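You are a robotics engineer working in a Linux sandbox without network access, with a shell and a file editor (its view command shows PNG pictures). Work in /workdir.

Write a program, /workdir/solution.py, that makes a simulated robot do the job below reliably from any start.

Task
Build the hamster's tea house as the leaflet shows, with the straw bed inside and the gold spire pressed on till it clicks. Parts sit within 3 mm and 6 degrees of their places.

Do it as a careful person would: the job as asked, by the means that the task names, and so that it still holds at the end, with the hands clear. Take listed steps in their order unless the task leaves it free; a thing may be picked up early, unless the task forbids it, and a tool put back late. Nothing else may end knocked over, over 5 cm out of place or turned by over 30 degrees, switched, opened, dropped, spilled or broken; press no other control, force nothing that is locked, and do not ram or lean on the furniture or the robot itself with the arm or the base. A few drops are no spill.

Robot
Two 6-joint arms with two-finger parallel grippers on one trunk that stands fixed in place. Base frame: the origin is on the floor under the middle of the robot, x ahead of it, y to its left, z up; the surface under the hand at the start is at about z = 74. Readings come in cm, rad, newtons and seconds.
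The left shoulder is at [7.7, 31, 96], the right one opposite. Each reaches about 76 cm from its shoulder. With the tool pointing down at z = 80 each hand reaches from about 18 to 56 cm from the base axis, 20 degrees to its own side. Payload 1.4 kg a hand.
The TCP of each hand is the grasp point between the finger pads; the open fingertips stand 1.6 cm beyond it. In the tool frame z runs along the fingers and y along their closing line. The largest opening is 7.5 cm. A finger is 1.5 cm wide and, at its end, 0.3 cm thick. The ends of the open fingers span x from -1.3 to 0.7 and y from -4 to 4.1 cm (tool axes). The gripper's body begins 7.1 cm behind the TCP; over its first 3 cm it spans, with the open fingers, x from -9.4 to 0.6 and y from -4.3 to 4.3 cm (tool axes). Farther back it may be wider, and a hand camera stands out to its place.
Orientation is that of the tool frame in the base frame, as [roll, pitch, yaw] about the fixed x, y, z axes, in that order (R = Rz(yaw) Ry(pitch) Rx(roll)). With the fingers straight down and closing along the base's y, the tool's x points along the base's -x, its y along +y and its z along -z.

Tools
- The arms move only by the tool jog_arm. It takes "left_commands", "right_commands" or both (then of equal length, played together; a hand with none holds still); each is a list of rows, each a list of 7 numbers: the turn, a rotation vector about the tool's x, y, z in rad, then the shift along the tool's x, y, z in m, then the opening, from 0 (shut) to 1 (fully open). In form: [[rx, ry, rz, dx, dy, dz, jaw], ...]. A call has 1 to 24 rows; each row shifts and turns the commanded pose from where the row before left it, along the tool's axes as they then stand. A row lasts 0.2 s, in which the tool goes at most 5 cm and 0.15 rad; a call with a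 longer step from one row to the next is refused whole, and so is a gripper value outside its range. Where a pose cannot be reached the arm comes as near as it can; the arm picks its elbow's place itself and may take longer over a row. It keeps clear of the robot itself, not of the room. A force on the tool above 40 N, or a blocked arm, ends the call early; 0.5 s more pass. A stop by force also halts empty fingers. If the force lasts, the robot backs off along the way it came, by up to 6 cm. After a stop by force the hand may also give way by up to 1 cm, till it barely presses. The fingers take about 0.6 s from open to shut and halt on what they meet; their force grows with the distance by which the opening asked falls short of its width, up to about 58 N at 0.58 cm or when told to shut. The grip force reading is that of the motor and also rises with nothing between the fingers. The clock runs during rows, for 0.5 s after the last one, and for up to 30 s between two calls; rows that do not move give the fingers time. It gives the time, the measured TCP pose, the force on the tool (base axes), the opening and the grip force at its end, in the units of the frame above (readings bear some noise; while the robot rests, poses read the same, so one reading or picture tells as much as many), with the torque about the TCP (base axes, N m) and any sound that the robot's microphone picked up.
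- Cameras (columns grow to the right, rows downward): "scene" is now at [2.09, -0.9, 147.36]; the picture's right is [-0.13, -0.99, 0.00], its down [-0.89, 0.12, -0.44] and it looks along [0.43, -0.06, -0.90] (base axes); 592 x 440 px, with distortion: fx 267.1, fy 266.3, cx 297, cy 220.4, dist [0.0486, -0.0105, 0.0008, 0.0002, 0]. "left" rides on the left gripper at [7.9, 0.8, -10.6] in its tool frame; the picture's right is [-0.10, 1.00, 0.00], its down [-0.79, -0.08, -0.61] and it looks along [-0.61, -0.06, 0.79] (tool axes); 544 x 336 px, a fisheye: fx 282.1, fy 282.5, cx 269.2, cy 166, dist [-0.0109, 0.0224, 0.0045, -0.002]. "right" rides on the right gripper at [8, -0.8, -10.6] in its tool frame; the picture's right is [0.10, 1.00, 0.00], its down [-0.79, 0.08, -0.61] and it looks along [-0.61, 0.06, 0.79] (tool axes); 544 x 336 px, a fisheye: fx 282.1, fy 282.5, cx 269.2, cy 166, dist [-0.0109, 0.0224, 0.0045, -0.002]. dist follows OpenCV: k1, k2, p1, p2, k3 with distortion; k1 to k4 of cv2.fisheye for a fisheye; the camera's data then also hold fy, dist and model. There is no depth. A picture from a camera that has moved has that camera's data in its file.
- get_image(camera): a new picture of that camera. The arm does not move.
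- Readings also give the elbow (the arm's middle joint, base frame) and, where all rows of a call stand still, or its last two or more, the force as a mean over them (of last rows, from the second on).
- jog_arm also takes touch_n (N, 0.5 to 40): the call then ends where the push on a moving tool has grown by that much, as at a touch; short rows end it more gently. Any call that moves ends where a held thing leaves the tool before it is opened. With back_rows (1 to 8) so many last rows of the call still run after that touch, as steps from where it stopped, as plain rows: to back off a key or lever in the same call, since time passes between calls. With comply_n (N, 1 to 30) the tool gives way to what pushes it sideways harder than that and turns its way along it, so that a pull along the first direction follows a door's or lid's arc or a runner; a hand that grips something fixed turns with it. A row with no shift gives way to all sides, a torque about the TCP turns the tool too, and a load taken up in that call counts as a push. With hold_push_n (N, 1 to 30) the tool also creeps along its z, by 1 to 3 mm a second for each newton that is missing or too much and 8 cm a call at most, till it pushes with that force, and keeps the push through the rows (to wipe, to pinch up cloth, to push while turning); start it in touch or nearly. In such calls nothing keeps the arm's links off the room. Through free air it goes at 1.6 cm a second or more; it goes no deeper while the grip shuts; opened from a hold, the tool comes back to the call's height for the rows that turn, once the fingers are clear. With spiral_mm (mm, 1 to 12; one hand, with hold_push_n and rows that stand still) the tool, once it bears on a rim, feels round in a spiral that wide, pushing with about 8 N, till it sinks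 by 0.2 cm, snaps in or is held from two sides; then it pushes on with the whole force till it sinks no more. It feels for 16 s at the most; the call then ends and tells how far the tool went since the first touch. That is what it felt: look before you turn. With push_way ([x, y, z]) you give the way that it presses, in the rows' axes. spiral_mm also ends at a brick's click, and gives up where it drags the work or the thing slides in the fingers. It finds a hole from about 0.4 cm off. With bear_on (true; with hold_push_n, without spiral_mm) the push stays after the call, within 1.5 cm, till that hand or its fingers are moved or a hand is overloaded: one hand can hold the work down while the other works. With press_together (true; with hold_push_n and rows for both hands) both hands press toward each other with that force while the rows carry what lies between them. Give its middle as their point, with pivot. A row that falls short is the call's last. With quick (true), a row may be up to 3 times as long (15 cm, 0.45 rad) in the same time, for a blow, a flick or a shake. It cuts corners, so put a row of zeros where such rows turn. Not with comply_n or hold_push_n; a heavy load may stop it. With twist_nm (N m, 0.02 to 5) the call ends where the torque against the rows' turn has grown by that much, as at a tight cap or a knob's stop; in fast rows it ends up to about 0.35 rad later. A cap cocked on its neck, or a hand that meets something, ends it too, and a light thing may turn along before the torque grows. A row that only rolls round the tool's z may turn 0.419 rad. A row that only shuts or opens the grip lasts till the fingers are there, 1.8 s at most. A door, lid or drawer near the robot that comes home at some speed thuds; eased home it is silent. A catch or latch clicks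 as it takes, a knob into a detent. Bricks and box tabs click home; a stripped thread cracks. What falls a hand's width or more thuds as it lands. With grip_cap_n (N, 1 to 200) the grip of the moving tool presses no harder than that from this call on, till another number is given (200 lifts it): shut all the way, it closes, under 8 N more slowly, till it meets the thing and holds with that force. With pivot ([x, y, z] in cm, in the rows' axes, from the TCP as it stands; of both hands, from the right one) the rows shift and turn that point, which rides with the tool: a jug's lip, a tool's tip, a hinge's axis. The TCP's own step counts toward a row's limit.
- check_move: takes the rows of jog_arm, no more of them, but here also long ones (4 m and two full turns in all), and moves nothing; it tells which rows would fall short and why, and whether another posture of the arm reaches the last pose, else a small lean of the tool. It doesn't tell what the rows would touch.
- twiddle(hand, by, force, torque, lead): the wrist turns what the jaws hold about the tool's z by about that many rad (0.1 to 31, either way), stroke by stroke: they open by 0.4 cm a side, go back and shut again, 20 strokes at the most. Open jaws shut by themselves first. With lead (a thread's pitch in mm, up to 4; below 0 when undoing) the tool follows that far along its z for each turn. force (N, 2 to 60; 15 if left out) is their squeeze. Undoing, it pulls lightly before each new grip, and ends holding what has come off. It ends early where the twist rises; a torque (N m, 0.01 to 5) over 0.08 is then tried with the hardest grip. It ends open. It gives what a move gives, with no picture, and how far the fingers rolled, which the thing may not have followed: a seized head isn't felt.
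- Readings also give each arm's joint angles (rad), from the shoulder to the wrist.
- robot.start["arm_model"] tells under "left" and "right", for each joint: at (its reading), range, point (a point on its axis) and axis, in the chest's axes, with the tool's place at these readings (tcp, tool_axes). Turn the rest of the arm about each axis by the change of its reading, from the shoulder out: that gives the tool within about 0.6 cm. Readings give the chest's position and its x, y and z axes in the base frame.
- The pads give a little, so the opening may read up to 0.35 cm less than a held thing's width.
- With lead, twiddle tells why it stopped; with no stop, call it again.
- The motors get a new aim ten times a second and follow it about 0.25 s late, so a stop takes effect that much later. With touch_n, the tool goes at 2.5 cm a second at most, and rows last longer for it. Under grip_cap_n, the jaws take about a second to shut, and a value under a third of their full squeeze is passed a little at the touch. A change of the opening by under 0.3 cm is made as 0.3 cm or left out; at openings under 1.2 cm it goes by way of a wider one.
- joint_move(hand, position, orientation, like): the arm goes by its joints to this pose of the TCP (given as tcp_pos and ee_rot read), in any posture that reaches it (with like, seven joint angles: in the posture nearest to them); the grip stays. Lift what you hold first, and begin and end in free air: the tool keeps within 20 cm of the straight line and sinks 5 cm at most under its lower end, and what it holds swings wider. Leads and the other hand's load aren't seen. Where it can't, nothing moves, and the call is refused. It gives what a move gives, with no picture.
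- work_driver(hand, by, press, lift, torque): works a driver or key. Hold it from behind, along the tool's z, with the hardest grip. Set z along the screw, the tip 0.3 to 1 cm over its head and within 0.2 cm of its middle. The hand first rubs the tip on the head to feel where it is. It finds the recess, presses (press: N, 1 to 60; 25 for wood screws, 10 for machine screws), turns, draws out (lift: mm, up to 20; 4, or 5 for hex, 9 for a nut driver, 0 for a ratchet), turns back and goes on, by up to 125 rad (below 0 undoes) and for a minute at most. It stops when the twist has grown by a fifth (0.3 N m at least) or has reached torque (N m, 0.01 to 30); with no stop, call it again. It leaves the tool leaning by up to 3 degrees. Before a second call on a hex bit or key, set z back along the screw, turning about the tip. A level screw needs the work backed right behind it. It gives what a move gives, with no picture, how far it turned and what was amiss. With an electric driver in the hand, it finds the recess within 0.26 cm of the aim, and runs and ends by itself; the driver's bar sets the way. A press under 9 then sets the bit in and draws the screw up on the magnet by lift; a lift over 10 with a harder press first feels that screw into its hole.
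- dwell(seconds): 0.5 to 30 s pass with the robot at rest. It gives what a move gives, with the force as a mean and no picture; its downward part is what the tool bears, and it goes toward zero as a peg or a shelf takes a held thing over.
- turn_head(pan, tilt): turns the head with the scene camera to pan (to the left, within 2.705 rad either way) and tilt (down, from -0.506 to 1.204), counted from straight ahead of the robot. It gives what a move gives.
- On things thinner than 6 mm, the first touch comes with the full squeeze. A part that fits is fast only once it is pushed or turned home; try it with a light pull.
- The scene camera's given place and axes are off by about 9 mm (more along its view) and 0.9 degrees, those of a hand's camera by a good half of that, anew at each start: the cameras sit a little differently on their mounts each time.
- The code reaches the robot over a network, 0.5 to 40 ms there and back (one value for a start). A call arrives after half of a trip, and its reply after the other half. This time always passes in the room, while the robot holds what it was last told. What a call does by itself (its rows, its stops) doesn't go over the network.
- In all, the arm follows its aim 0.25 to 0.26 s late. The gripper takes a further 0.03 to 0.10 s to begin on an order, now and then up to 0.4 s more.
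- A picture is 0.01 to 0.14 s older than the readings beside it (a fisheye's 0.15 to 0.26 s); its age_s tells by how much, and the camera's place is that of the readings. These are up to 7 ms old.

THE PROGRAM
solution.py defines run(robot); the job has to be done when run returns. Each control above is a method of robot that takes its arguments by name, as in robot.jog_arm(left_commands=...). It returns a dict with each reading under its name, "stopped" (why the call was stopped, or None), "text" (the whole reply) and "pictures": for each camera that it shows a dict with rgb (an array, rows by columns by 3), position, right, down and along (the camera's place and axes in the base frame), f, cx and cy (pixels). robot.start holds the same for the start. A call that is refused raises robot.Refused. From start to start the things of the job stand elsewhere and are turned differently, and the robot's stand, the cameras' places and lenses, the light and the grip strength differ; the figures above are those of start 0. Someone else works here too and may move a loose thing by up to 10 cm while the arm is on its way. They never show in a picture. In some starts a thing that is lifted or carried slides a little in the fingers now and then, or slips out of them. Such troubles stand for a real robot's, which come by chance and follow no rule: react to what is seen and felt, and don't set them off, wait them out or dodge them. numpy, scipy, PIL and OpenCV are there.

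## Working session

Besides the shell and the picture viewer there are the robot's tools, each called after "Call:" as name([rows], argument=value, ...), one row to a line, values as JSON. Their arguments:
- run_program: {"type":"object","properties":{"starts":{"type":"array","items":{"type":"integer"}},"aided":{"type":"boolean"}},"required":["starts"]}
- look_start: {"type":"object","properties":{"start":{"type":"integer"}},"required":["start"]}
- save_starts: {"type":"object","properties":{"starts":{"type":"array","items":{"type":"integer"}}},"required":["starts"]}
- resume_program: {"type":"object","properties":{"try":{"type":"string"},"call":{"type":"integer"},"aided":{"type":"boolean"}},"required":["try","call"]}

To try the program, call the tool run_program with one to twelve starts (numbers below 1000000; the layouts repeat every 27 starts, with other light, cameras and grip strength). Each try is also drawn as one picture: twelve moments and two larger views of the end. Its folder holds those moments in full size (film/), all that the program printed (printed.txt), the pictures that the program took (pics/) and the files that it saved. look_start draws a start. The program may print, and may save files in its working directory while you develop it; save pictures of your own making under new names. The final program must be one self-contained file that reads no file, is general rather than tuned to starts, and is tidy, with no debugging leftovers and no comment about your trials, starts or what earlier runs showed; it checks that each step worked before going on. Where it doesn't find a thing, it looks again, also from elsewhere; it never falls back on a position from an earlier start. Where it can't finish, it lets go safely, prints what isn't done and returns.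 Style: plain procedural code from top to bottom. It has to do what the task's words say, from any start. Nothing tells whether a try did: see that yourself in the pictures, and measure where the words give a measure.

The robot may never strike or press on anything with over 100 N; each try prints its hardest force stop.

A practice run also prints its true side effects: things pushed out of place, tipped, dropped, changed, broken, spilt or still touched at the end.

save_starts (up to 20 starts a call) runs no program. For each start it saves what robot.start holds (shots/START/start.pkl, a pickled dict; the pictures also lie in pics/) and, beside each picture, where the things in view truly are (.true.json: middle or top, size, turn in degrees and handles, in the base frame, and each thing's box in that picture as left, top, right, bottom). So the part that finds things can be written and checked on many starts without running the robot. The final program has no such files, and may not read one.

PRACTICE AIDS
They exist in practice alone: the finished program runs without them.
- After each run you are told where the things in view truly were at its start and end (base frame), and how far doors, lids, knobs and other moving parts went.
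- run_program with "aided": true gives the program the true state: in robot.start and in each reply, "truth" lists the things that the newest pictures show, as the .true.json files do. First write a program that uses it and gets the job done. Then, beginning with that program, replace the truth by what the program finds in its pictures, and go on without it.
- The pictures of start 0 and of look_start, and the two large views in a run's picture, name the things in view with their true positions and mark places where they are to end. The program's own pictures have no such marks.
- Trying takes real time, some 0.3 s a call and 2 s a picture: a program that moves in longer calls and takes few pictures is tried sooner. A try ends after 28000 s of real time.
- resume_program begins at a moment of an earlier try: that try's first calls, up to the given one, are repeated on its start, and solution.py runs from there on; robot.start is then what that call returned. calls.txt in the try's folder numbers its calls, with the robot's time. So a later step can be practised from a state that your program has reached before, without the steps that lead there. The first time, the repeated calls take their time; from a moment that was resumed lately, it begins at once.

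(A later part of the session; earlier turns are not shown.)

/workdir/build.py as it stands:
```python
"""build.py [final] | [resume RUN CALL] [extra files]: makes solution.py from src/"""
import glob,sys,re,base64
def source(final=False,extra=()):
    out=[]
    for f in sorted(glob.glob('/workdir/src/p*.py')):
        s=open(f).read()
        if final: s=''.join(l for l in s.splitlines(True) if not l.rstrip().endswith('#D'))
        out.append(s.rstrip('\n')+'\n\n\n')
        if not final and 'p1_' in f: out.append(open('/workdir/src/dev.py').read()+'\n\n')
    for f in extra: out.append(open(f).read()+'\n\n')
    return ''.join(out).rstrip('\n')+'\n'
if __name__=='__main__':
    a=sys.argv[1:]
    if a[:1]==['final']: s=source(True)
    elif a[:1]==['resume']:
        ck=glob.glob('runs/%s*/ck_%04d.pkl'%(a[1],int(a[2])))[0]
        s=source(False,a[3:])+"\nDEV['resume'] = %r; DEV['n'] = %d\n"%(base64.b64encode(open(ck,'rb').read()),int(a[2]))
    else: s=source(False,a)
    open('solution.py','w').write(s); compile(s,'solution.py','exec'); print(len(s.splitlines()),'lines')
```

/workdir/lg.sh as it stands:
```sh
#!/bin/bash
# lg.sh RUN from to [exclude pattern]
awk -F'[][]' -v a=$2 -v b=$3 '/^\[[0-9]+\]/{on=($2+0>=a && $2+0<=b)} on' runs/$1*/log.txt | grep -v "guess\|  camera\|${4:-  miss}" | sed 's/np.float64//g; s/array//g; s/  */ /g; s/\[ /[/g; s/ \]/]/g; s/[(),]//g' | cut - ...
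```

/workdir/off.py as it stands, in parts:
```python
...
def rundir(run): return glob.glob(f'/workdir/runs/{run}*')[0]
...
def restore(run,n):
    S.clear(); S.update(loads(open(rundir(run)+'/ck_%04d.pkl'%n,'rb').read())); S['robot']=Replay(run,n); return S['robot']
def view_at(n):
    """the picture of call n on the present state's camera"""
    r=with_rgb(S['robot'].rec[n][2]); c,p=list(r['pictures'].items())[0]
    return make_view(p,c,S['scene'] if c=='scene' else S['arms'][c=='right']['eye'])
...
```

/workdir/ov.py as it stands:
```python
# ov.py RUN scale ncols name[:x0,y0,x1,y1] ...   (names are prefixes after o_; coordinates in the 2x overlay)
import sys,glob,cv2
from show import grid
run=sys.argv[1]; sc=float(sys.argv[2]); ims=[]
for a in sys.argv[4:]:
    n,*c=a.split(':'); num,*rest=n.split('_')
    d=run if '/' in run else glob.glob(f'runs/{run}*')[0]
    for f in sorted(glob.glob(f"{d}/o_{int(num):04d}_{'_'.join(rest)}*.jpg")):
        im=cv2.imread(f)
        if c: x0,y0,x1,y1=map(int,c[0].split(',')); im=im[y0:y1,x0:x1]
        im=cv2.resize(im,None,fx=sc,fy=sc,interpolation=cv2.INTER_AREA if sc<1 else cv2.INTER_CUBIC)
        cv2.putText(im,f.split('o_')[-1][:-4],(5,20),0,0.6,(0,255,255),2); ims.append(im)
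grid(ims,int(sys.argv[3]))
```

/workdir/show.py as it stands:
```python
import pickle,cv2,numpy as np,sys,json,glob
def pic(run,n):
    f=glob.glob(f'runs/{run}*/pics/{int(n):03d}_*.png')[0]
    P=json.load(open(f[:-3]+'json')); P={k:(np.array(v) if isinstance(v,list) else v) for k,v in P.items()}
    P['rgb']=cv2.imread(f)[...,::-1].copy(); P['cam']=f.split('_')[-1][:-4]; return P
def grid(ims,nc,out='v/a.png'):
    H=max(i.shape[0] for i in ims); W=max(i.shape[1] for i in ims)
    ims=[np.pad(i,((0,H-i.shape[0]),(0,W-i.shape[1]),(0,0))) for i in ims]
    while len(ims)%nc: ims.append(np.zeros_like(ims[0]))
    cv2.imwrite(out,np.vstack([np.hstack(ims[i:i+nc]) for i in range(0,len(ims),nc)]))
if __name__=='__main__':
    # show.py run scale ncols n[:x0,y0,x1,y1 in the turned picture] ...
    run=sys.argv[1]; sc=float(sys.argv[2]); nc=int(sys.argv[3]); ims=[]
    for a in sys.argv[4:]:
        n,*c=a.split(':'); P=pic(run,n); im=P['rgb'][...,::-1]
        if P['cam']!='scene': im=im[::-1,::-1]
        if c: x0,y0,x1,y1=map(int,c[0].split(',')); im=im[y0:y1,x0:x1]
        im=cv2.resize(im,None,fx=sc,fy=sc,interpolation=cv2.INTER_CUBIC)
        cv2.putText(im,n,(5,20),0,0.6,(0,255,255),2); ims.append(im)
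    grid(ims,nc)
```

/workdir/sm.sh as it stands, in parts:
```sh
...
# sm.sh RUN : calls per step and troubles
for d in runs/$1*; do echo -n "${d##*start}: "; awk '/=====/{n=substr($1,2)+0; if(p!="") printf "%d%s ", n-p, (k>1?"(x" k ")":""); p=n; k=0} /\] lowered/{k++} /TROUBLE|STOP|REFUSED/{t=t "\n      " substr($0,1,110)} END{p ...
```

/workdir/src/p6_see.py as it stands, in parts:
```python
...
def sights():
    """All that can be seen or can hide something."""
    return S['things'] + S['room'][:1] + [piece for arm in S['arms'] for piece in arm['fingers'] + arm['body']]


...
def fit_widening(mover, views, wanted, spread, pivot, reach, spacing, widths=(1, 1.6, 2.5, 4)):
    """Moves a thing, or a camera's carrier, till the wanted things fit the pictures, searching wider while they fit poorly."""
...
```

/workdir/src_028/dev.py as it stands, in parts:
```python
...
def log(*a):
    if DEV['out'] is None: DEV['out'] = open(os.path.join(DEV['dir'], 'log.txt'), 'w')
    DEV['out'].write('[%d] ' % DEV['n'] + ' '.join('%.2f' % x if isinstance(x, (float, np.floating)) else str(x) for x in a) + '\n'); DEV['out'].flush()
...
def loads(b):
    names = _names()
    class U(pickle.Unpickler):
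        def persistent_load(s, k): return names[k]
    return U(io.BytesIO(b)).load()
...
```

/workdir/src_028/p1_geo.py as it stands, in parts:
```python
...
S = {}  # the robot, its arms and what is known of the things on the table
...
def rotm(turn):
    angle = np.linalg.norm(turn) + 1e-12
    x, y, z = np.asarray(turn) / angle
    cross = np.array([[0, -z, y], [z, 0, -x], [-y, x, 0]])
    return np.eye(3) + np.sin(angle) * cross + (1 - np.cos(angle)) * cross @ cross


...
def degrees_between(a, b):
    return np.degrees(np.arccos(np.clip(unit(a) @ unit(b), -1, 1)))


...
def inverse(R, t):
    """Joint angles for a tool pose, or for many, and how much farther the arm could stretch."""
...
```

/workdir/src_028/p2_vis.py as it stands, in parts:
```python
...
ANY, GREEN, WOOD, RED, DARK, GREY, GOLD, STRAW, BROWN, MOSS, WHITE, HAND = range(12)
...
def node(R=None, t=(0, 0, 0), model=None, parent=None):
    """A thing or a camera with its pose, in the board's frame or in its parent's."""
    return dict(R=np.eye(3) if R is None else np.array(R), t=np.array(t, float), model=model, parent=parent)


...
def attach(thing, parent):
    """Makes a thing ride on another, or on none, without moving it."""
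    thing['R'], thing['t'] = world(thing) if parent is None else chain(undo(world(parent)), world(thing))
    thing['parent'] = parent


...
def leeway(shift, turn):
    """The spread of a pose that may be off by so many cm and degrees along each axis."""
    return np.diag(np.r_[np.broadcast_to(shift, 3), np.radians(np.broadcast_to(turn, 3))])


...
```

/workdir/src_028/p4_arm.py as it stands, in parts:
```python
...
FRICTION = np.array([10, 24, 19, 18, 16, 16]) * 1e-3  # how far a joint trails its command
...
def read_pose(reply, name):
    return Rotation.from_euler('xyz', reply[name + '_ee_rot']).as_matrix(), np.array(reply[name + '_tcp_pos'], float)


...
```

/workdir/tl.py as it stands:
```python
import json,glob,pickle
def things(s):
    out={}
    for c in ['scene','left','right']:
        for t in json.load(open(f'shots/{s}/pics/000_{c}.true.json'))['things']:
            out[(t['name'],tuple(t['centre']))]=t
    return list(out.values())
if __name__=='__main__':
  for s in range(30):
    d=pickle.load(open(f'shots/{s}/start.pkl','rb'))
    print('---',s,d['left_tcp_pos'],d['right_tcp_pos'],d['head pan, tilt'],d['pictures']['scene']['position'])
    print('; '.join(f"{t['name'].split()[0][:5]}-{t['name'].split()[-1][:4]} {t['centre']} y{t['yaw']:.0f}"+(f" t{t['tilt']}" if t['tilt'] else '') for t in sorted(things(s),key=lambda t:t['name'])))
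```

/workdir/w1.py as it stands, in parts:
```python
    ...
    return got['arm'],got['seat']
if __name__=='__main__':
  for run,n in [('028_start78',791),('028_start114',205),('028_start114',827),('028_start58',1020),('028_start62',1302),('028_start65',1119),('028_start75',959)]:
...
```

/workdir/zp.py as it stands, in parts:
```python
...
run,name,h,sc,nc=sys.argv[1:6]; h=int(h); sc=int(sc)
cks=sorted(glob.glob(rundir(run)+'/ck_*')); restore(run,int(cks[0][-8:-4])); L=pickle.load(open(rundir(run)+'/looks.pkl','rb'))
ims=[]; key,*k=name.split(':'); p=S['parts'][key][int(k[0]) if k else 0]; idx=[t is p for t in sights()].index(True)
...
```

```bash
cd /workdir; W=1 python3 zp.py 028_start90 spire 40 5 4 1251 1264 1310;  ./lg.sh 028_start90 1256 1330 'miss \|widen' 175 | head -30
```

```text
[1256] gap 1.40 force 31.90
[1257] right follow 7 dq [-0. 3. 7. -0. 0. 0.] t [-12.64 19.03 5.15]
[1258] right follow 16 dq [-1. 2. 14. -1. -1. 0.] t [1.13 -0.35 20.38]
[1259] watch t [-7.28 16.39 26.35] r [65.3 113.2 -32.5]
[1260] left follow 17 dq [1. 3. -0. -0. -3. 2.] t [-7.26 16.38 26.26]
[1264] look ['right' 0.87 [0.29 -0.1  0.29 0.43 -0.31 -0.71] 'left' 0.82 [-0.02 0.01 -0.01 -0.03 0.02 -0.01]]
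[1264] part spire 0.65 [0.27 0.01 0.02 -0.8 -11.86 0.11] t [1.78 -0.28 18.8] r [3.7 -11.2 28.9]
[1264] line up False 0 [-1.63 -0.49 -2.35 -6.38 9.22 0.82]
[1265] STOP right stopped in row 10 right hand: the force on the tool passed its limit at 40 N the readings are from after the stop; the commanded pose is now the measured one
[1266] TROUBLE the arm was stopped
[1267] right follow 3 dq [0. -66. 209. -121. -1. 0.] t [3.26 0.86 16.05]
[1269] look ['right' 0.83 [-0.24 0.21 -0.18 0.07 0.42 0.58]]
[1269] part spire 0.43 [0.07 0.01 0.05 0.1 -0.17 0.] t [3.39 1.28 13.89] r [0.7 -7.6 30.6]
[1270] right follow 18 dq [-2. 8. -5. 6. 0. 6.] t [-4.07 -20.09 4.05]
[1273] look ['right' 0.84 [0.28 -0.08 0.11 0.39 -0.45 -0.56]]
[1273] part spire 0.62 [-0.29 -0.01 -0.19 -0.1 1.8 -0.] t [-3.18 -20.26 2.38] r [0.4 -13. -0.5]
[1274] right follow 3 dq [-4. -1. 2. -2. 4. 1.] t [-4.26 -20.07 2.75]
[1277] lower 0.39 [0.25 0.05 -0.39 -0.19 -0.6 0.04] F [1.6 -0.5 -1.3]
[1278] lower 0.36 [-0.04 0.02 -0.36 -0.21 0. 0.] F [-0.4 -0.7 -0.5]
[1279] lower 0.30 [-0.12 0.01 -0.3 -0.21 0.15 0.] F [0.9 0.1 -0.1]
[1280] lower 0.15 [-0.03 -0.01 -0.15 -0.2 -0.1 -0.04] F [-1.2 0.7 -0.6]
[1281] lower 0.01 [0.06 -0.01 -0.01 -0.19 -0.35 -0.07] F [0.3 -0.4 -1.3]
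[1284] right follow 6 dq [0. -5. -7. 7. 0. -0.] t [-4.13 -19.99 6.28]
[1286] look ['right' 0.8 [0.11 0.24 0.12 0.02 -0.18 0.36]]
[1286] part spire 0.83 [-0.42 0.21 0.02 0.68 10.18 2.42] t [-4.35 -19.75 0.17] r [1.2 -4.3 2.4]
[1286] find spire 0.66 t [-4.36 -19.75 0.17] r [1. -4. 3.2]
[1286] plan right -0.02 open 3.70 lean 19.05 t [-4.74 -19.8 2.02] r [-4.3 160.9 2.1] to t [1.67 0.01 15.94] r [-0.2 0. 29.8] 0.9 0
[1288] right follow 5 dq [2. 9. -4. 1. -5. -11.] t [-4.74 -19.77 5.8]
[1291] look ['right' 0.83 [-0.23 -0.23 -0.24 -0.04 0.54 -0.43]]
[1291] part spire 0.84 [0.01 0.02 0.01 -1.05 1.24 0.03] t [-4.38 -19.76 0.18] r [0. -2.7 3.2]
```

View /workdir/v/a.png

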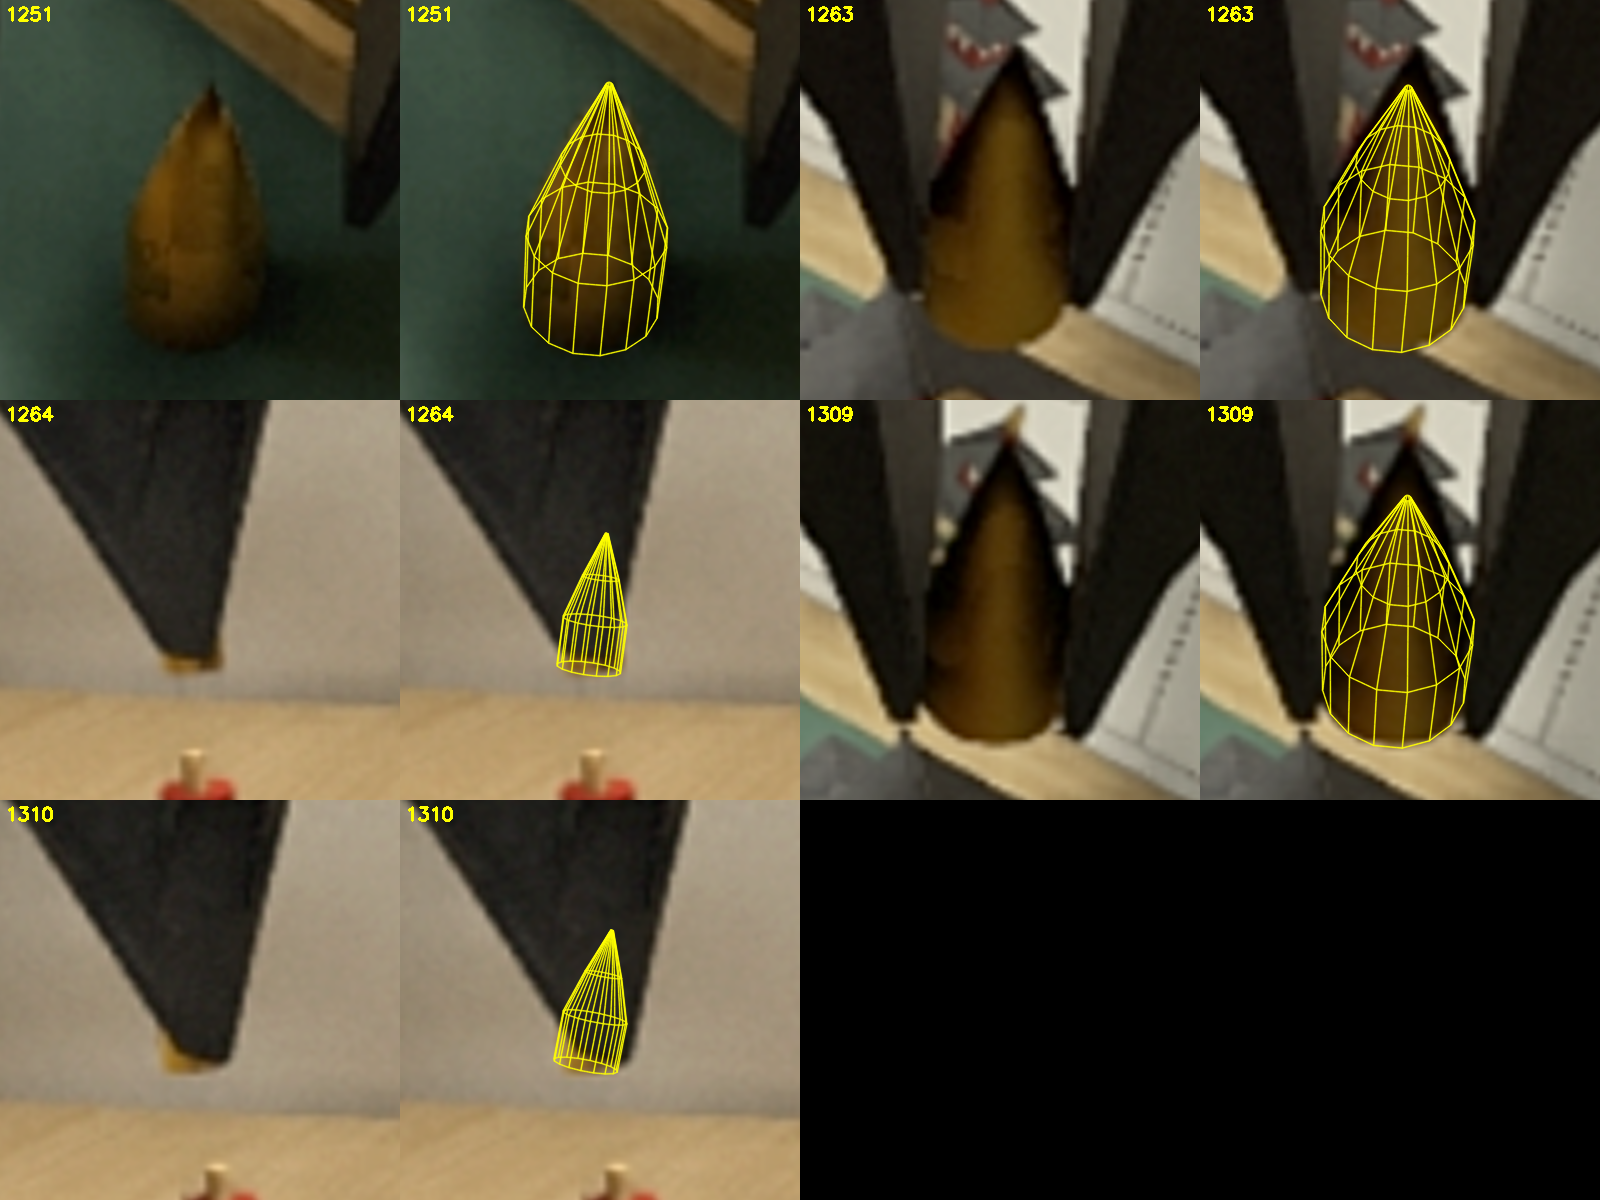

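```bash
cd /workdir; cat > s2.py <<'E'
# refits of the held spire's first looks, with and without the mirror-aware map
from off import *
import re
def frozen(run,n,L,poses,th):
    """puts S into the state of a look"""
    things=sights()
    for t,(name,R,tt,held) in zip(things,th): t['parent']=None; t['R'],t['t']=R,tt
    views=[]
    for j,pose in enumerate(poses):
        v=view_at(n-len(poses)+1+j); v['parent']=None; v['R'],v['t']=pose; views.append(v)
    return views
if __name__=='__main__':
  for d in sorted(glob.glob('runs/028_*')):
    run=d.split('/')[1]; cks=sorted(glob.glob(d+'/ck_*')); restore(run,int(cks[0][-8:-4])); L=pickle.load(open(d+'/looks.pkl','rb'))
    txt=open(d+'/log.txt').read().split('\n'); firsts={}; armed=False
    for l in txt:
        if re.match(r'\[\d+\] gap 1\.[34]',l): armed=True
        m=re.match(r'\[(\d+)\]   part spire (\S+) \[(.*?)\]',l)
        if m and armed: firsts[int(m[1])]=(float(m[2]),np.array(m[3].split(),float)); armed=False
    p=S['parts']['spire'][0]; idx=[t is p for t in sights()].index(True)
    for n,poses,th,gain in L:
        if n in firsts and th[idx][3]:
            S['gain']=dict(gain); views=frozen(run,n,L,poses,th)
            arm=min(S['arms'],key=lambda a:np.linalg.norm(a['fingers'][0]['t']-p['t']))
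            tool=node(arm['body'][2]['R'],arm['body'][2]['t']); attach(p,tool)
            st=firsts[n][1]; turn=rotm(-st[3:]/57); R0=turn@p['R']; t0=Z+turn@(p['t']-st[:3]-Z)
            out=[]
            for mode in (0,1):
                if mode:
                    for v in views: v['maps'][GOLD]=np.maximum(v['maps'][GOLD],v['maps'][HAND])
                p['R'],p['t']=R0,t0
                sh=fit_widening(p,views,[p],leeway((.2,.04,.2),(.8,4,.8)),Z,12,3,(1,2.5)); s=p['prior'][3]@p['step']
                out.append('%.2f dx %5.2f dz %5.2f sw %5.1f (sd %.1f)'%(sh,s[0],s[2],s[4]*57,np.sqrt(p['cover'][4,4])*57))
            print(run[9:],n,len(views),'tilt in hand %4.0f'%degrees_between(R0[:,2],-Z),'|',out[0],'|',out[1],flush=True)
E
time python3 s2.py
```

```text
100 179 1 tilt in hand  120 | 0.74 dx  0.19 dz  0.10 sw  -0.6 (sd 2.7) | 0.74 dx  0.19 dz  0.10 sw  -0.7 (sd 2.9)
100 1383 1 tilt in hand   97 | 0.69 dx -0.05 dz -0.09 sw  -0.3 (sd 1.6) | 0.77 dx -0.04 dz -0.10 sw  -0.3 (sd 1.5)
100 1416 1 tilt in hand   97 | 0.77 dx  0.23 dz  0.04 sw   0.5 (sd 3.3) | 0.74 dx  0.22 dz  0.05 sw   0.4 (sd 3.3)
100 1454 2 tilt in hand   38 | 0.63 dx -0.07 dz -0.04 sw   0.8 (sd 3.8) | 0.71 dx -0.07 dz -0.05 sw   0.4 (sd 3.9)
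114 1139 1 tilt in hand   82 | 0.77 dx  0.09 dz -0.26 sw  -7.5 (sd 5.1) | 0.45 dx -0.06 dz -0.12 sw  -0.7 (sd 3.6)
114 1247 1 tilt in hand   45 | 0.82 dx  0.02 dz  0.05 sw   1.6 (sd 2.1) | 0.82 dx  0.01 dz  0.05 sw   1.7 (sd 2.0)
114 1288 2 tilt in hand    7 | 0.65 dx  0.02 dz  0.04 sw  -0.4 (sd 2.1) | 0.81 dx  0.02 dz  0.04 sw  -0.4 (sd 1.7)
118 136 1 tilt in hand  112 | 0.78 dx  0.27 dz  0.02 sw  -0.9 (sd 1.9) | 0.52 dx  0.23 dz  0.07 sw  -0.3 (sd 2.1)
118 1223 1 tilt in hand   75 | 0.38 dx -0.11 dz  0.17 sw  -3.3 (sd 5.1) | 0.72 dx  0.09 dz  0.35 sw   2.5 (sd 2.4)
118 2013 2 tilt in hand   15 | 0.62 dx  0.07 dz  0.12 sw  -1.6 (sd 2.6) | 0.83 dx  0.06 dz  0.14 sw  -2.0 (sd 1.7)
58 979 1 tilt in hand  105 | 0.87 dx -0.01 dz  0.14 sw  -0.5 (sd 3.6) | 0.90 dx -0.00 dz  0.14 sw  -0.5 (sd 3.6)
58 1022 1 tilt in hand   37 | 0.75 dx  0.06 dz -0.08 sw   0.4 (sd 3.9) | 0.69 dx  0.05 dz -0.07 sw   0.4 (sd 3.9)
62 1179 1 tilt in hand   89 | 0.63 dx -0.24 dz -0.10 sw  -0.1 (sd 1.8) | 0.63 dx -0.24 dz -0.10 sw  -0.1 (sd 1.7)
62 1227 1 tilt in hand   90 | 0.82 dx  0.15 dz  0.10 sw   1.3 (sd 2.6) | 0.82 dx  0.14 dz  0.11 sw   1.3 (sd 2.6)
62 1270 1 tilt in hand   90 | 0.82 dx  0.05 dz  0.04 sw   0.9 (sd 2.7) | 0.82 dx  0.05 dz  0.04 sw   0.9 (sd 2.7)
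62 1304 1 tilt in hand   38 | 0.45 dx  0.40 dz  0.10 sw   0.2 (sd 9.7) | 0.41 dx  0.40 dz  0.12 sw   0.1 (sd 9.8)
65 988 1 tilt in hand  105 | 0.88 dx  0.11 dz  0.00 sw   0.1 (sd 1.4) | 0.88 dx  0.11 dz  0.00 sw   0.1 (sd 1.5)
65 1034 1 tilt in hand   98 | 0.85 dx  0.13 dz  0.15 sw   0.9 (sd 1.5) | 0.85 dx  0.13 dz  0.15 sw   1.0 (sd 1.4)
65 1086 1 tilt in hand   90 | 0.90 dx  0.02 dz  0.00 sw  -0.2 (sd 2.7) | 0.90 dx  0.02 dz  0.00 sw  -0.2 (sd 2.6)
65 1121 1 tilt in hand   38 | 0.62 dx -0.00 dz -0.05 sw   0.1 (sd 4.0) | 0.77 dx -0.02 dz -0.02 sw  -0.0 (sd 4.0)
75 1115 1 tilt in hand   53 | 0.88 dx  0.29 dz  0.05 sw  -0.9 (sd 0.9) | 0.88 dx  0.30 dz  0.03 sw  -0.8 (sd 0.9)
75 1162 2 tilt in hand   30 | 0.88 dx  0.26 dz  0.20 sw  -0.9 (sd 2.6) | 0.88 dx  0.26 dz  0.21 sw  -1.5 (sd 2.4)
83 1339 1 tilt in hand   52 | 0.82 dx -0.02 dz -0.02 sw   0.1 (sd 1.2) | 0.81 dx -0.01 dz -0.03 sw  -0.1 (sd 1.2)
83 1381 2 tilt in hand   30 | 0.70 dx  0.04 dz  0.05 sw   0.1 (sd 3.3) | 0.74 dx  0.01 dz  0.10 sw  -0.6 (sd 3.4)
90 1188 1 tilt in hand  105 | 0.90 dx  0.04 dz -0.05 sw  -0.0 (sd 1.2) | 0.90 dx  0.04 dz -0.06 sw   0.0 (sd 1.1)
90 1228 1 tilt in hand   68 | 0.50 dx  0.02 dz  0.07 sw  -0.6 (sd 2.2) | 0.74 dx  0.02 dz  0.07 sw  -0.4 (sd 2.2)
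90 1264 2 tilt in hand   15 | 0.68 dx  0.27 dz  0.02 sw -11.9 (sd 1.3) | 0.66 dx  0.14 dz -0.04 sw   2.3 (sd 2.7)
90 1310 2 tilt in hand   15 | 0.64 dx -0.23 dz  0.22 sw -15.3 (sd 2.7) | 0.57 dx -0.15 dz -0.13 sw   1.5 (sd 2.7)
94 74 1 tilt in hand  157 | 0.82 dx -0.26 dz  0.20 sw  -0.5 (sd 9.5) | 0.82 dx -0.26 dz  0.20 sw  -0.5 (sd 9.5)
94 1096 1 tilt in hand   74 | 0.04 dx  0.02 dz  0.02 sw  -0.2 (sd 3.6) | 0.61 dx  0.31 dz  0.26 sw   4.9 (sd 2.9)
94 1130 1 tilt in hand  113 | 0.77 dx  0.05 dz  0.02 sw  -0.1 (sd 1.8) | 0.77 dx  0.05 dz  0.02 sw  -0.2 (sd 1.8)
94 1167 2 tilt in hand   38 | 0.81 dx  0.01 dz -0.05 sw   0.5 (sd 3.7) | 0.81 dx  0.01 dz -0.05 sw   0.4 (sd 3.7)
real	0m3.825s
user	0m3.790s
sys	0m0.173s
```

```bash
cd /workdir; grep -h "STOP" runs/028*/log.txt | cut -c1-200; ./lg.sh 028_start118 30 175 'miss \|widen\|look \|lower \|find spire 0.[0-3]' 175 | head -50; cat mj.py; python3 mj.py 028_start114 1210 1220 left
```

```text
[888] STOP right stopped in row 5 (right hand): the held thing left the tool; the commanded pose is now the measured one []
[917] STOP right stopped in row 6 (right hand): the held thing left the tool; the commanded pose is now the measured one []
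[1217] STOP left stopped in row 4 (left hand): the force on the tool passed its limit at 40 N (the readings are from after the stop); the commanded pose is now the measured one []
[102] STOP left stopped in row 10 (left hand): the held thing left the tool; the commanded pose is now the measured one []
[166] STOP left stopped in row 2 (left hand): the force on the tool passed its limit at 40 N (the readings are from after the stop); the commanded pose is now the measured one []
[1076] STOP right stopped in row 5 (right hand): the held thing left the tool; the commanded pose is now the measured one []
[1265] STOP right stopped in row 10 (right hand): the force on the tool passed its limit at 40 N (the readings are from after the stop); the commanded pose is now the measured one []
[30] find spire 0.75 t [-16.38 -6. -0.64] r [75.1 86.6 -54.8]
[30] hemmed in spire True
[31] right follow 18 dq [7. 0. 1. -1. -3. -3.] t [-16.52 -51. 22.81]
[33] right follow 18 dq [-3. 4. -3. 2. 3. -2.] t [-18.99 -9.14 10.67]
[37] find spire 0.81 t [-16.46 -6.01 -0.64] r [71.9 88.4 -52.6]
[37] plan left 0.01 open 1.10 lean 0.00 t [-16.34 -6.62 1.01] r [113.6 139.6 0.] to t [-16.46 -6.01 -0.64] r [71.9 88.4 -52.6] 
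[39] right follow 18 dq [2. -4. 6. 1. -3. -1.] t [-17.09 -50.77 23.14]
[40] left follow 21 dq [2. -2. 11. -2. -11. -3.] t [-16.6 -6.42 4.85]
[43] part spire 0.68 [0.01 -0.07 0. 0. 0.02 -1.53] t [-16.41 -6.07 -0.64] r [73.3 87.6 -53.5]
[43] find spire 0.81 t [-16.32 -6.07 -0.64] r [82.6 81.7 -60.4]
[43] plan left 0.01 open 1.10 lean 0.00 t [-16.32 -6.69 1.02] r [128. 126.6 0.] to t [-16.32 -6.07 -0.64] r [82.6 81.7 -60.4] 
[45] left follow 5 dq [2. 9. -2. -0. 1. -1.] t [-16.27 -6.6 4.74]
[48] part spire 0.63 [0.11 -0.01 0. -0.32 -0.03 1.17] t [-16.24 -6.08 -0.65] r [81.4 82.2 -59.8]
[49] left follow 3 dq [-2. 4. -5. 2. -0. 1.] t [-16.26 -6.78 2.77]
[51] part spire 0.46 [-0.11 0.03 0. -0.05 0.01 -1.04] t [-16.32 -6.04 -0.65] r [82.2 81.5 -60.5]
[51] find spire 0.80 t [-16.35 -6.03 -0.96] r [67.3 70.6 -67.2]
[51] plan left 0.01 open 1.10 lean 0.00 t [-16.32 -6.68 1.01] r [-124.2 -130.3 -0.] to t [-16.35 -6.03 -0.96] r [67.3 70.6 -67.2] 
[53] left follow 3 dq [1. 4. -1. -2. -2. -2.] t [-16.27 -6.69 4.88]
[56] part spire 0.79 [0.08 0.01 -0.01 0.01 0.03 1.87] t [-16.32 -6.02 -0.97] r [65.9 71.5 -65.9]
[57] left follow 3 dq [-3. 3. -4. 0. 3. 1.] t [-16.29 -6.78 2.78]
[59] part spire 0.63 [-0.05 -0.03 -0. 0.01 -0.02 0.02] t [-16.38 -6.05 -0.97] r [65.9 71.5 -65.8]
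[69] astride [-0.02 0. -0.19 0. -0.01 -0.01] [0.3 0.0 1.9]
[74] drawn [-0.03 0. -0.19 0. -0.01 -0.01] [-1.4 -0.9 0.9]
[79] drawn [0.05 -0.16 -0.1 -0. -0.02 -0.01] [1.5 -1.5 0.2]
[84] drawn [0.14 -0.12 -0.1 -0. -0.02 -0.01] [0.4 -1.2 0.6]
[89] drawn [0.17 -0.11 -0.1 -0. -0.03 -0.01] [0.4 0.6 0.7]
[91] left follow 3 dq [0. -2. 0. 0. 11. 0.] t [-16.88 -6.67 1.11]
[94] drawn [0.65 -0.05 -0.12 0. -0.05 -0.01] [0.7 0.2 0.9]
[99] drawn [0.66 -0.04 -0.11 0. -0.05 -0.01] [0.4 0.1 0.7]
[102] STOP left stopped in row 10 left hand: the held thing left the tool; the commanded pose is now the measured one []
[103] TROUBLE the arm was stopped
[104] left follow 20 dq [-7. -2. -1. 3. 4. -2.] t [-16.84 38.72 23.38]
[105] find spire 0.53 t [-18.1 -6.97 -0.64] r [55.8 96.4 -40.7]
[106] right follow 18 dq [-2. -3. 0. -3. -0. 2.] t [-16.7 -8.46 11.13]
[110] find spire 0.84 t [-17.57 -7.18 -0.65] r [54.1 97.1 -39.6]
[110] plan left 2.31 open 1.95 lean 4.84 t [-17.18 -7.82 0.37] r [85.5 153.5 -3.6] to t [-13.13 -6.87 0.74] r [35.2 84.9 -35.2] 0.0 0.0
[112] right follow 18 dq [1. 4. -1. 3. -1. 1.] t [-17.05 -50.76 23.15]
[113] left follow 21 dq [3. -0. 3. -1. -12. -8.] t [-17.26 -7.77 4.33]
[116] part spire 0.74 [-0.04 -0.01 -0. 0.04 0.03 -0.65] t [-17.59 -7.18 -0.65] r [54.7 96.9 -40.]
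[116] find spire 0.85 t [-17.59 -7.18 -0.64] r [55.7 96.5 -40.6]
[117] left follow 3 dq [-2. -3. 3. 0. -4. 1.] t [-17.36 -7.84 2.23]
[119] part spire 0.81 [-0.02 -0.05 0. -0.02 -0.02 -0.49] t [-17.6 -7.22 -0.64] r [56.1 96.3 -40.9]
[124] left follow 3 dq [-0. 3. -2. 3. -1. -0.] t [-17.29 -7.81 0.72]
[131] gap 1.40 force 32.30
[132] left follow 7 dq [0. 6. 2. -2. 0. -0.] t [-17.33 -7.67 3.55]
[133] left follow 11 dq [-5. 2. 3. -1. 0. -10.] t [-13.09 -7.09 3.71]
[136] part spire 0.74 [0.27 0. 0.03 -0.04 -0.62 -0.08] t [-13.28 -6.45 2.7] r [35.3 84. -35.6]
[137] left follow 2 dq [2. -0. 3. -2. 0. 2.] t [-12.69 -7.2 2.74]
[148] left follow 6 dq [0. 2. 0. 1. -1. -1.] t [-12.69 -7.3 5.93]
[150] part spire 0.55 [0.26 -0.56 0.01 0.04 0.04 0.57] t [-12.81 -7.5 0.77] r [34.4 85.3 -34.6]
import sys,pickle,glob,numpy as np
sys.path.insert(0,'/workdir')
import solution as s
np.set_printoptions(precision=1,suppress=True,linewidth=200)
d=glob.glob('/workdir/runs/'+sys.argv[1]+'*')[0]; a,b=int(sys.argv[2]),int(sys.argv[3]); hand=sys.argv[4]
rec=pickle.load(open(d+'/rec.pkl','rb'))
foot=np.array([6,30*(1 if hand=='left' else -1),96.]); last=None; aim=None
for n,name,k,r in rec:
    if isinstance(r,str) or hand+'_tcp_pos' not in r: continue
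    R,t=s.read_pose(r,hand); q=s.inverse(R,t-foot)[0]
    cmd=[]
    if name=='joint_move' and k['hand']==hand:
        aim=(s.Rotation.from_euler('xyz',k['orientation']).as_matrix(),np.array(k['position'])-foot)
    if name=='jog_arm' and hand+'_commands' in k and aim is not None:
        for row in k[hand+'_commands']:
            aim=(aim[0]@s.rotm(row[:3]),aim[1]+aim[0]@np.array(row[3:6])*100); cmd.append(s.inverse(*aim)[0])
    if a<=n<=b and last is not None and name!='get_image':
        print(n,name[:4],len(cmd),'cmd',((cmd[0]-last)*1e3).round() if cmd else '','dq',((q-last)*1e3).round(1),'q',np.array2string(q,precision=2) if n==a else '')
    last=q
1211 jog_ 6 cmd [  3.  31.  18. -28.   0.   1.] dq [  0.8  38.1  17.3 -43.9   1.6   0.8] q 
1212 jog_ 2 cmd [  0.  82.   0. -63.  54.  -0.] dq [ -3.5  15.8   1.3 -10.7  17.9  -0.9] q 
1213 jog_ 2 cmd [ -0. -79.   0. -52. -45.   0.] dq [ -2.8 -26.4  -0.1 -11.  -10.6   1.6] q 
1214 jog_ 3 cmd [-0. 87.  0. 55. 52.  0.] dq [-2.5  3.  -6.2 10.4 21.8 -0.7] q 
1215 jog_ 2 cmd [ -0.  92.  -0. -44. -36.   0.] dq [-1.3  3.6 -6.2  4.1  0.8  2.6] q 
1216 jog_ 2 cmd [ -0.  96.   0. -44. -37.  -0.] dq [-1.7 -1.3  3.3 -6.7  0.3 -2.2] q 
1217 jog_ 4 cmd [ 18.  43.  -0.  31. -31.   3.] dq [  9.6  30.5  -6.3  24.  -10.7   0.7] q 
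1218 join 0 cmd  dq [-0.6 -0.6 -0.   0.9 -0.1  0.7] q 
1219 jog_ 5 cmd [-0. -0.  0.  0. -0.  0.] dq [ 0.3 -0.3 -0.5 -0.3  0.3 -0.7] q 
1220 jog_ 12 cmd [ -3. -46.   2.  31.   1.   0.] dq [   2.4 -115.   -10.5  114.   -22.7   -1. ] q 
```

```bash
cd /workdir; cat > f1.py <<'E'
from off import *
for run,a,b,h in [('028_start114',1207,1218,'left'),('028_start118',158,168,'left')]:
    rec=pickle.load(open(rundir(run)+'/rec.pkl','rb')); foot=np.array([6,30,96.])
    for n,name,k,r in rec:
        if a<=n<=b and isinstance(r,dict) and h+'_tcp_pos' in r and name!='get_image':
            R,t=read_pose(r,h); print(n,name[:4],inverse(R,t-foot)[0],t,r[h+'_contact_force'],r[h+'_wrist_torque'])
E
python3 f1.py; ./lg.sh 028_start118 150 185 'widen\|look \|lower \|find spire 0.[0-3]' 175 | head -30; python3 ov.py 028_start114 0.75 2 1207 1210; ls runs/028_start114/film
```

```text
1208 jog_ [-1.    0.63  1.93  0.64  0.41 -1.26] [33.03  7.5  79.41] [-0.3, -0.4, -0.2] [-0.05, 0.03, -0.01]
1209 jog_ [-1.    0.63  1.93  0.64  0.41 -1.26] [33.02  7.47 79.4 ] [0.5, -0.1, 0.5] [0.0, 0.0, -0.02]
1211 jog_ [-1.    0.67  1.95  0.59  0.42 -1.26] [32.83  7.85 77.84] [-1.2, 0.4, -0.1] [-0.01, -0.06, 0.02]
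1212 jog_ [-1.    0.68  1.95  0.58  0.43 -1.26] [32.9   7.97 77.49] [-0.1, -1.4, -1.3] [-0.08, -0.12, -0.04]
1213 jog_ [-1.    0.66  1.95  0.57  0.42 -1.25] [33.09  7.23 78.18] [-1.7, 3.2, 1.8] [-0.18, 0.06, -0.04]
1214 jog_ [-1.01  0.66  1.94  0.58  0.44 -1.26] [33.27  7.33 78.44] [-0.5, 1.3, 1.4] [-0.36, 0.08, -0.07]
1215 jog_ [-1.01  0.66  1.93  0.59  0.45 -1.25] [33.29  7.23 78.44] [-0.4, 0.9, 3.6] [-0.56, 0.25, -0.17]
1216 jog_ [-1.01  0.66  1.94  0.58  0.45 -1.26] [33.28  7.15 78.42] [0.3, -0.8, 3.4] [-0.54, 0.23, -0.1]
1217 jog_ [-1.    0.69  1.93  0.6   0.44 -1.25] [32.94  8.02 77.5 ] [-1.3, -0.5, 1.5] [-0.11, 0.02, -0.04]
1218 join [-1.    0.69  1.93  0.6   0.44 -1.25] [32.92  8.01 77.52] [-0.3, -0.1, 0.7] [-0.09, -0.04, 0.02]
158 join [-0.59  0.33  2.13  0.71 -0.05 -0.49] [28.43 16.57 81.8 ] [0.5, -1.1, -0.4] [-0.03, -0.01, 0.01]
159 jog_ [-0.59  0.33  2.13  0.71 -0.05 -0.49] [28.43 16.57 81.8 ] [-0.4, -1.4, 1.1] [0.0, -0.01, 0.03]
161 jog_ [-0.59  0.38  2.18  0.61 -0.04 -0.49] [28.18 16.71 79.37] [-0.2, 0.4, -1.1] [-0.06, 0.05, 0.02]
162 jog_ [-0.59  0.38  2.18  0.61 -0.04 -0.49] [28.18 16.73 79.37] [0.3, -0.4, 1.1] [-0.04, 0.0, -0.02]
164 jog_ [-0.59  0.38  2.17  0.6  -0.04 -0.49] [28.41 16.58 79.29] [2.0, -0.6, 0.4] [0.01, -0.01, 0.0]
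165 jog_ [-0.59  0.41  2.2   0.54 -0.04 -0.49] [28.29 16.62 78.03] [1.1, -0.8, -0.3] [-0.04, 0.03, 0.01]
166 jog_ [-0.59  0.44  2.2   0.53 -0.03 -0.49] [28.11 16.87 77.27] [-0.3, -0.6, 1.6] [0.04, -0.13, -0.06]
167 join [-0.59  0.44  2.2   0.53 -0.03 -0.49] [28.11 16.87 77.27] [0.6, -0.1, 0.0] [0.03, -0.1, -0.01]
168 jog_ [-0.59  0.44  2.2   0.53 -0.03 -0.49] [28.1  16.87 77.27] [-0.6, 0.3, 0.8] [0.01, -0.03, -0.04]
[150] part spire 0.55 [0.26 -0.56 0.01 0.04 0.04 0.57] t [-12.81 -7.5 0.77] r [34.4 85.3 -34.6]
[150] find spire 0.82 t [-12.84 -7.43 1.06] r [44.2 100.7 -32.2]
[150] hemmed in pointed roof False
[150] hemmed in storey False
[150] ===== step 0 bed robot t 225.10 real 300.39 cpu 34.22
[150] plan left 0.21 open 6.60 lean 0.03 t [-15.11 10.06 2.1] r [-94.6 -153.1 -0.] to t [1.5 0. 1.2] r [0. 0. 0.] 0.3 0
[152] left follow 10 dq [-4. 11. -0. -1. 0. 11.] t [-15.31 10.02 5.84]
[155] part bed 0.82 [1.3 0.43 -0.04 -1.79 0.16 0.08] t [-13.8 10.47 -0.04] r [-1.7 0.6 26.7]
[155] find bed 0.81 t [-13.81 10.49 -0.02] r [-1.1 0.3 26.7]
[155] plan left 0.19 open 6.60 lean 1.11 t [-13.8 10.53 2.08] r [94.1 152.8 -1.5] to t [1.5 0. 1.2] r [0. 0. 0.] 0.3 0
[157] left follow 3 dq [-1. 1. -4. 4. -2. 2.] t [-13.82 10.45 6.12]
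[160] part bed 0.79 [0.01 -0.02 -0.02 -0.28 -0.38 0.15] t [-13.79 10.46 -0.04] r [-1.4 0. 26.9]
[161] left follow 3 dq [-2. 3. -5. 4. 0. 2.] t [-13.78 10.43 3.86]
[163] part bed 0.76 [0. -0.01 -0.02 -0.2 -0.29 0.07] t [-13.78 10.45 -0.07] r [-1.7 -0.2 26.9]
[163] miss [1.9 -0.8 -0.4 -0.4 -0.6 0.] step [0. 0. 0. -11. 0. 0.] push [0. 0. 0. 0. 0. 0.]
[164] miss [0.3 0.3 -0.3 -0.2 -0.3 0.] step [0. 0. 0. 0. 0. 0.] push [0. 0. 0. 0. 0. 0.]
[165] left follow 3 dq [-2. 1. -1. 0. -0. 2.] t [-13.84 10.45 2.41]
[165] miss [2.9 -1.2 -3.8 -0.3 -0.5 0.] step [0. 14. 0. -11. 3. 0.] push [0. 0. 0. 0. 0. 0.]
[166] STOP left stopped in row 2 left hand: the force on the tool passed its limit at 40 N the readings are from after the stop; the commanded pose is now the measured one []
[167] TROUBLE the arm was stopped
[167] plan right 0.77 open 6.60 lean 20.81 t [-13.59 10.08 2.1] r [-142.5 87.5 26.3] to t [1.5 0. 1.2] r [0. 0. 0.] 0.3 0
[169] left follow 16 dq [-0. -6. 1. 3. 2. -1.] t [-17.03 38.77 23.44]
[171] right follow 26 dq [5. -10. 7. -1. 3. -3.] t [-13.88 10.19 6.4]
[174] part bed 0.77 [-0.02 0.02 0.01 1.14 0.58 -0.2] t [-13.81 10.48 -0.05] r [-0.4 0.1 26.8]
[174] find bed 0.83 t [-13.82 10.51 -0.04] r [0.7 0.2 26.7]
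[175] right follow 3 dq [1. 0. -1. 4. -4. 1.] t [-13.62 9.99 3.89]
[177] part bed 0.77 [0. -0.02 0.03 0.24 -0.13 0.1] t [-13.82 10.49 -0.01] r [0.9 0. 26.8]
[177] miss [-1.1 1.7 -0.6 0.4 -0. 0.1] step [0. 0. 0. -7. 14. 0.] push [0. 0. 0. 0. 0. 0.]
[178] miss [-0.7 0.8 -0.7 0.2 -0.2 0.1] step [0. 0. 0. 0. 0. 0.] push [0. 0. 0. 0. 0. 0.]
[179] right follow 3 dq [-3. -8. 4. -4. 2. -0.] t [-13.44 10.06 2.83]
00_0s.png
01_41s.png
02_127s.png
03_205s.png
04_324s.png
05_508s.png
06_774s.png
07_956s.png
08_1179s.png
09_1400s.png
10_1912s.png
11_2019s.png
```

View /workdir/v/a.png

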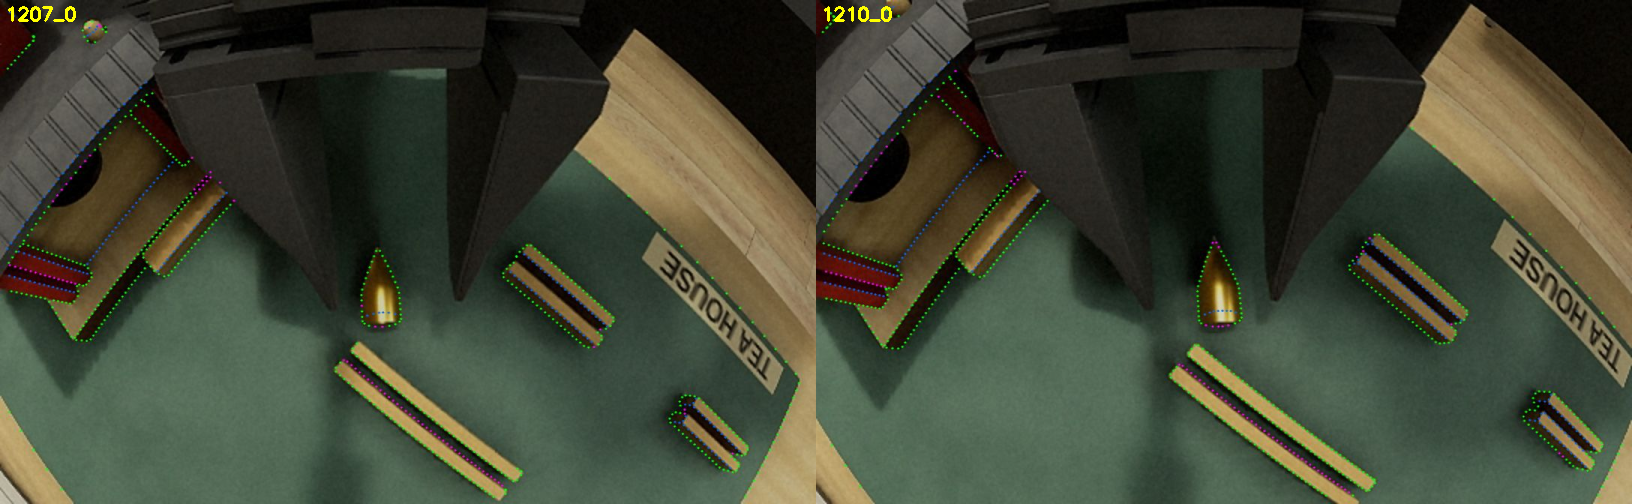

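```bash
cd /workdir; cat > f2.py <<'E'
from off import *
A=[]
for f in sorted(glob.glob('runs/028*/ck_*')):
    st=loads(open(f,'rb').read())
    for a in st['arms']:
        r=a['stick']/FRICTION
        if np.abs(r-1.3).max()>1e-6: A.append(r)
A=np.array(A); print(len(A))
for p in (5,25,50,75,95,100): print(p,np.percentile(A,p,axis=0).ravel())
# shoulder taps: achieved vs wanted
import re
rows=[]
for d in sorted(glob.glob('runs/028*')):
    rec=pickle.load(open(d+'/rec.pkl','rb')); last={}; aim={}
    steps_={}
    for l in open(d+'/log.txt'):
        m=re.match(r'\[(\d+)\]     miss .*step \[(.*?)\]',l)
        if m: steps_[int(m[1])+1]=np.array(m[2].split(),float)
    for n,name,k,r in rec:
        if isinstance(r,str) or 'left_tcp_pos' not in r: continue
        for h in ('left','right'):
            foot=np.array([6,30*(1 if h=='left' else -1),96.]); R,t=read_pose(r,h); q=inverse(R,t-foot)[0]
            if name=='jog_arm' and h+'_commands' in k and n in steps_ and len(k[h+'_commands'])<=3 and h in last and np.abs(np.array(k[h+'_commands'])[-1,:6]).max()>0.003:
                s=steps_[n]
                if s[1]>0: rows.append((min(s[1],14),(q-last[h])[1]*1e3))
            last[h]=q
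rows=np.array(rows); print(len(rows))
for lo,hi in ((0,3),(3,6),(6,10),(10,15)):
    m=(rows[:,0]>lo)&(rows[:,0]<=hi); print(lo,hi,m.sum(),np.percentile(rows[m,1],[5,25,50,75,95,99,100]))
E
python3 f2.py
```

```text
292
5 [1.3  1.3  1.3  0.91 1.22 1.12 1.3  1.15 1.07 0.66 1.13 1.23]
25 [1.3  1.82 1.3  1.22 1.41 1.3  1.3  1.46 1.3  1.01 1.43 1.3 ]
50 [1.6  2.21 1.3  1.46 1.6  1.3  1.89 1.66 1.3  1.18 1.61 1.37]
75 [1.97 2.36 1.3  1.62 1.86 1.48 2.19 1.83 1.3  1.37 1.76 1.57]
95 [2.6  2.57 1.3  1.98 2.38 2.26 2.86 2.05 1.3  1.6  2.14 1.72]
100 [3.   2.81 1.3  3.   3.   3.   3.   3.   1.3  2.47 3.   1.78]
2910
0 3 1252 [-0.88  0.14  1.46  4.   10.2  14.72 22.43]
3 6 1064 [-0.49  0.62  2.73  6.   14.19 22.51 30.14]
6 10 337 [-0.09  3.17  7.92 16.57 24.41 31.57 42.41]
10 15 257 [ 0.98  9.13 13.83 20.02 27.48 33.38 38.48]
```

```bash
cd /workdir; cat > f3.py <<'E'
import re,glob,numpy as np,collections
D=collections.defaultdict(list)
for f in glob.glob('runs/02[0-8]*/log.txt'):
    for l in open(f):
        m=re.match(r'\[(\d+)\] find (.*?) (\d\.\d\d) t',l)
        if m and int(m[1])>11: D[m[2]].append(float(m[3]))
for k,v in D.items(): print(k,len(v),np.histogram(v,np.arange(0,1.01,.1))[0], sorted(x for x in v if .35<x<.6 and k!='spire'))
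E
python3 f3.py; grep -h "lowest" runs/02[0-8]*/log.txt | awk '{printf "%s ",$3}'
```

```text
spire 621 [ 95  30  42 120 136  30  45  54  65   4] []
bed 140 [ 0  0  0  0 15 27  4 54 40  0] [0.42, 0.43, 0.44, 0.44, 0.44, 0.45, 0.46, 0.46, 0.47, 0.48, 0.48, 0.48, 0.49, 0.49, 0.49, 0.5, 0.51, 0.51, 0.51, 0.51, 0.51, 0.52, 0.52, 0.52, 0.52, 0.52, 0.52, 0.52, 0.52, 0.52, 0.53, 0.53, 0.53, 0.53, 0.53, 0.53, 0.53, 0.53, 0.53, 0.53, 0.55, 0.55]
wide roof 18 [1 0 0 0 0 3 4 7 3 0] [0.5, 0.52, 0.55]
storey 11 [ 0  0  0  0  0  0  0  0  1 10] []
pointed roof 11 [0 0 0 0 0 0 3 4 4 0] []
0.04 0.27 0.53 -0.21 -0.32 -0.19 0.54 0.22 0.32 0.06 -0.09 
```

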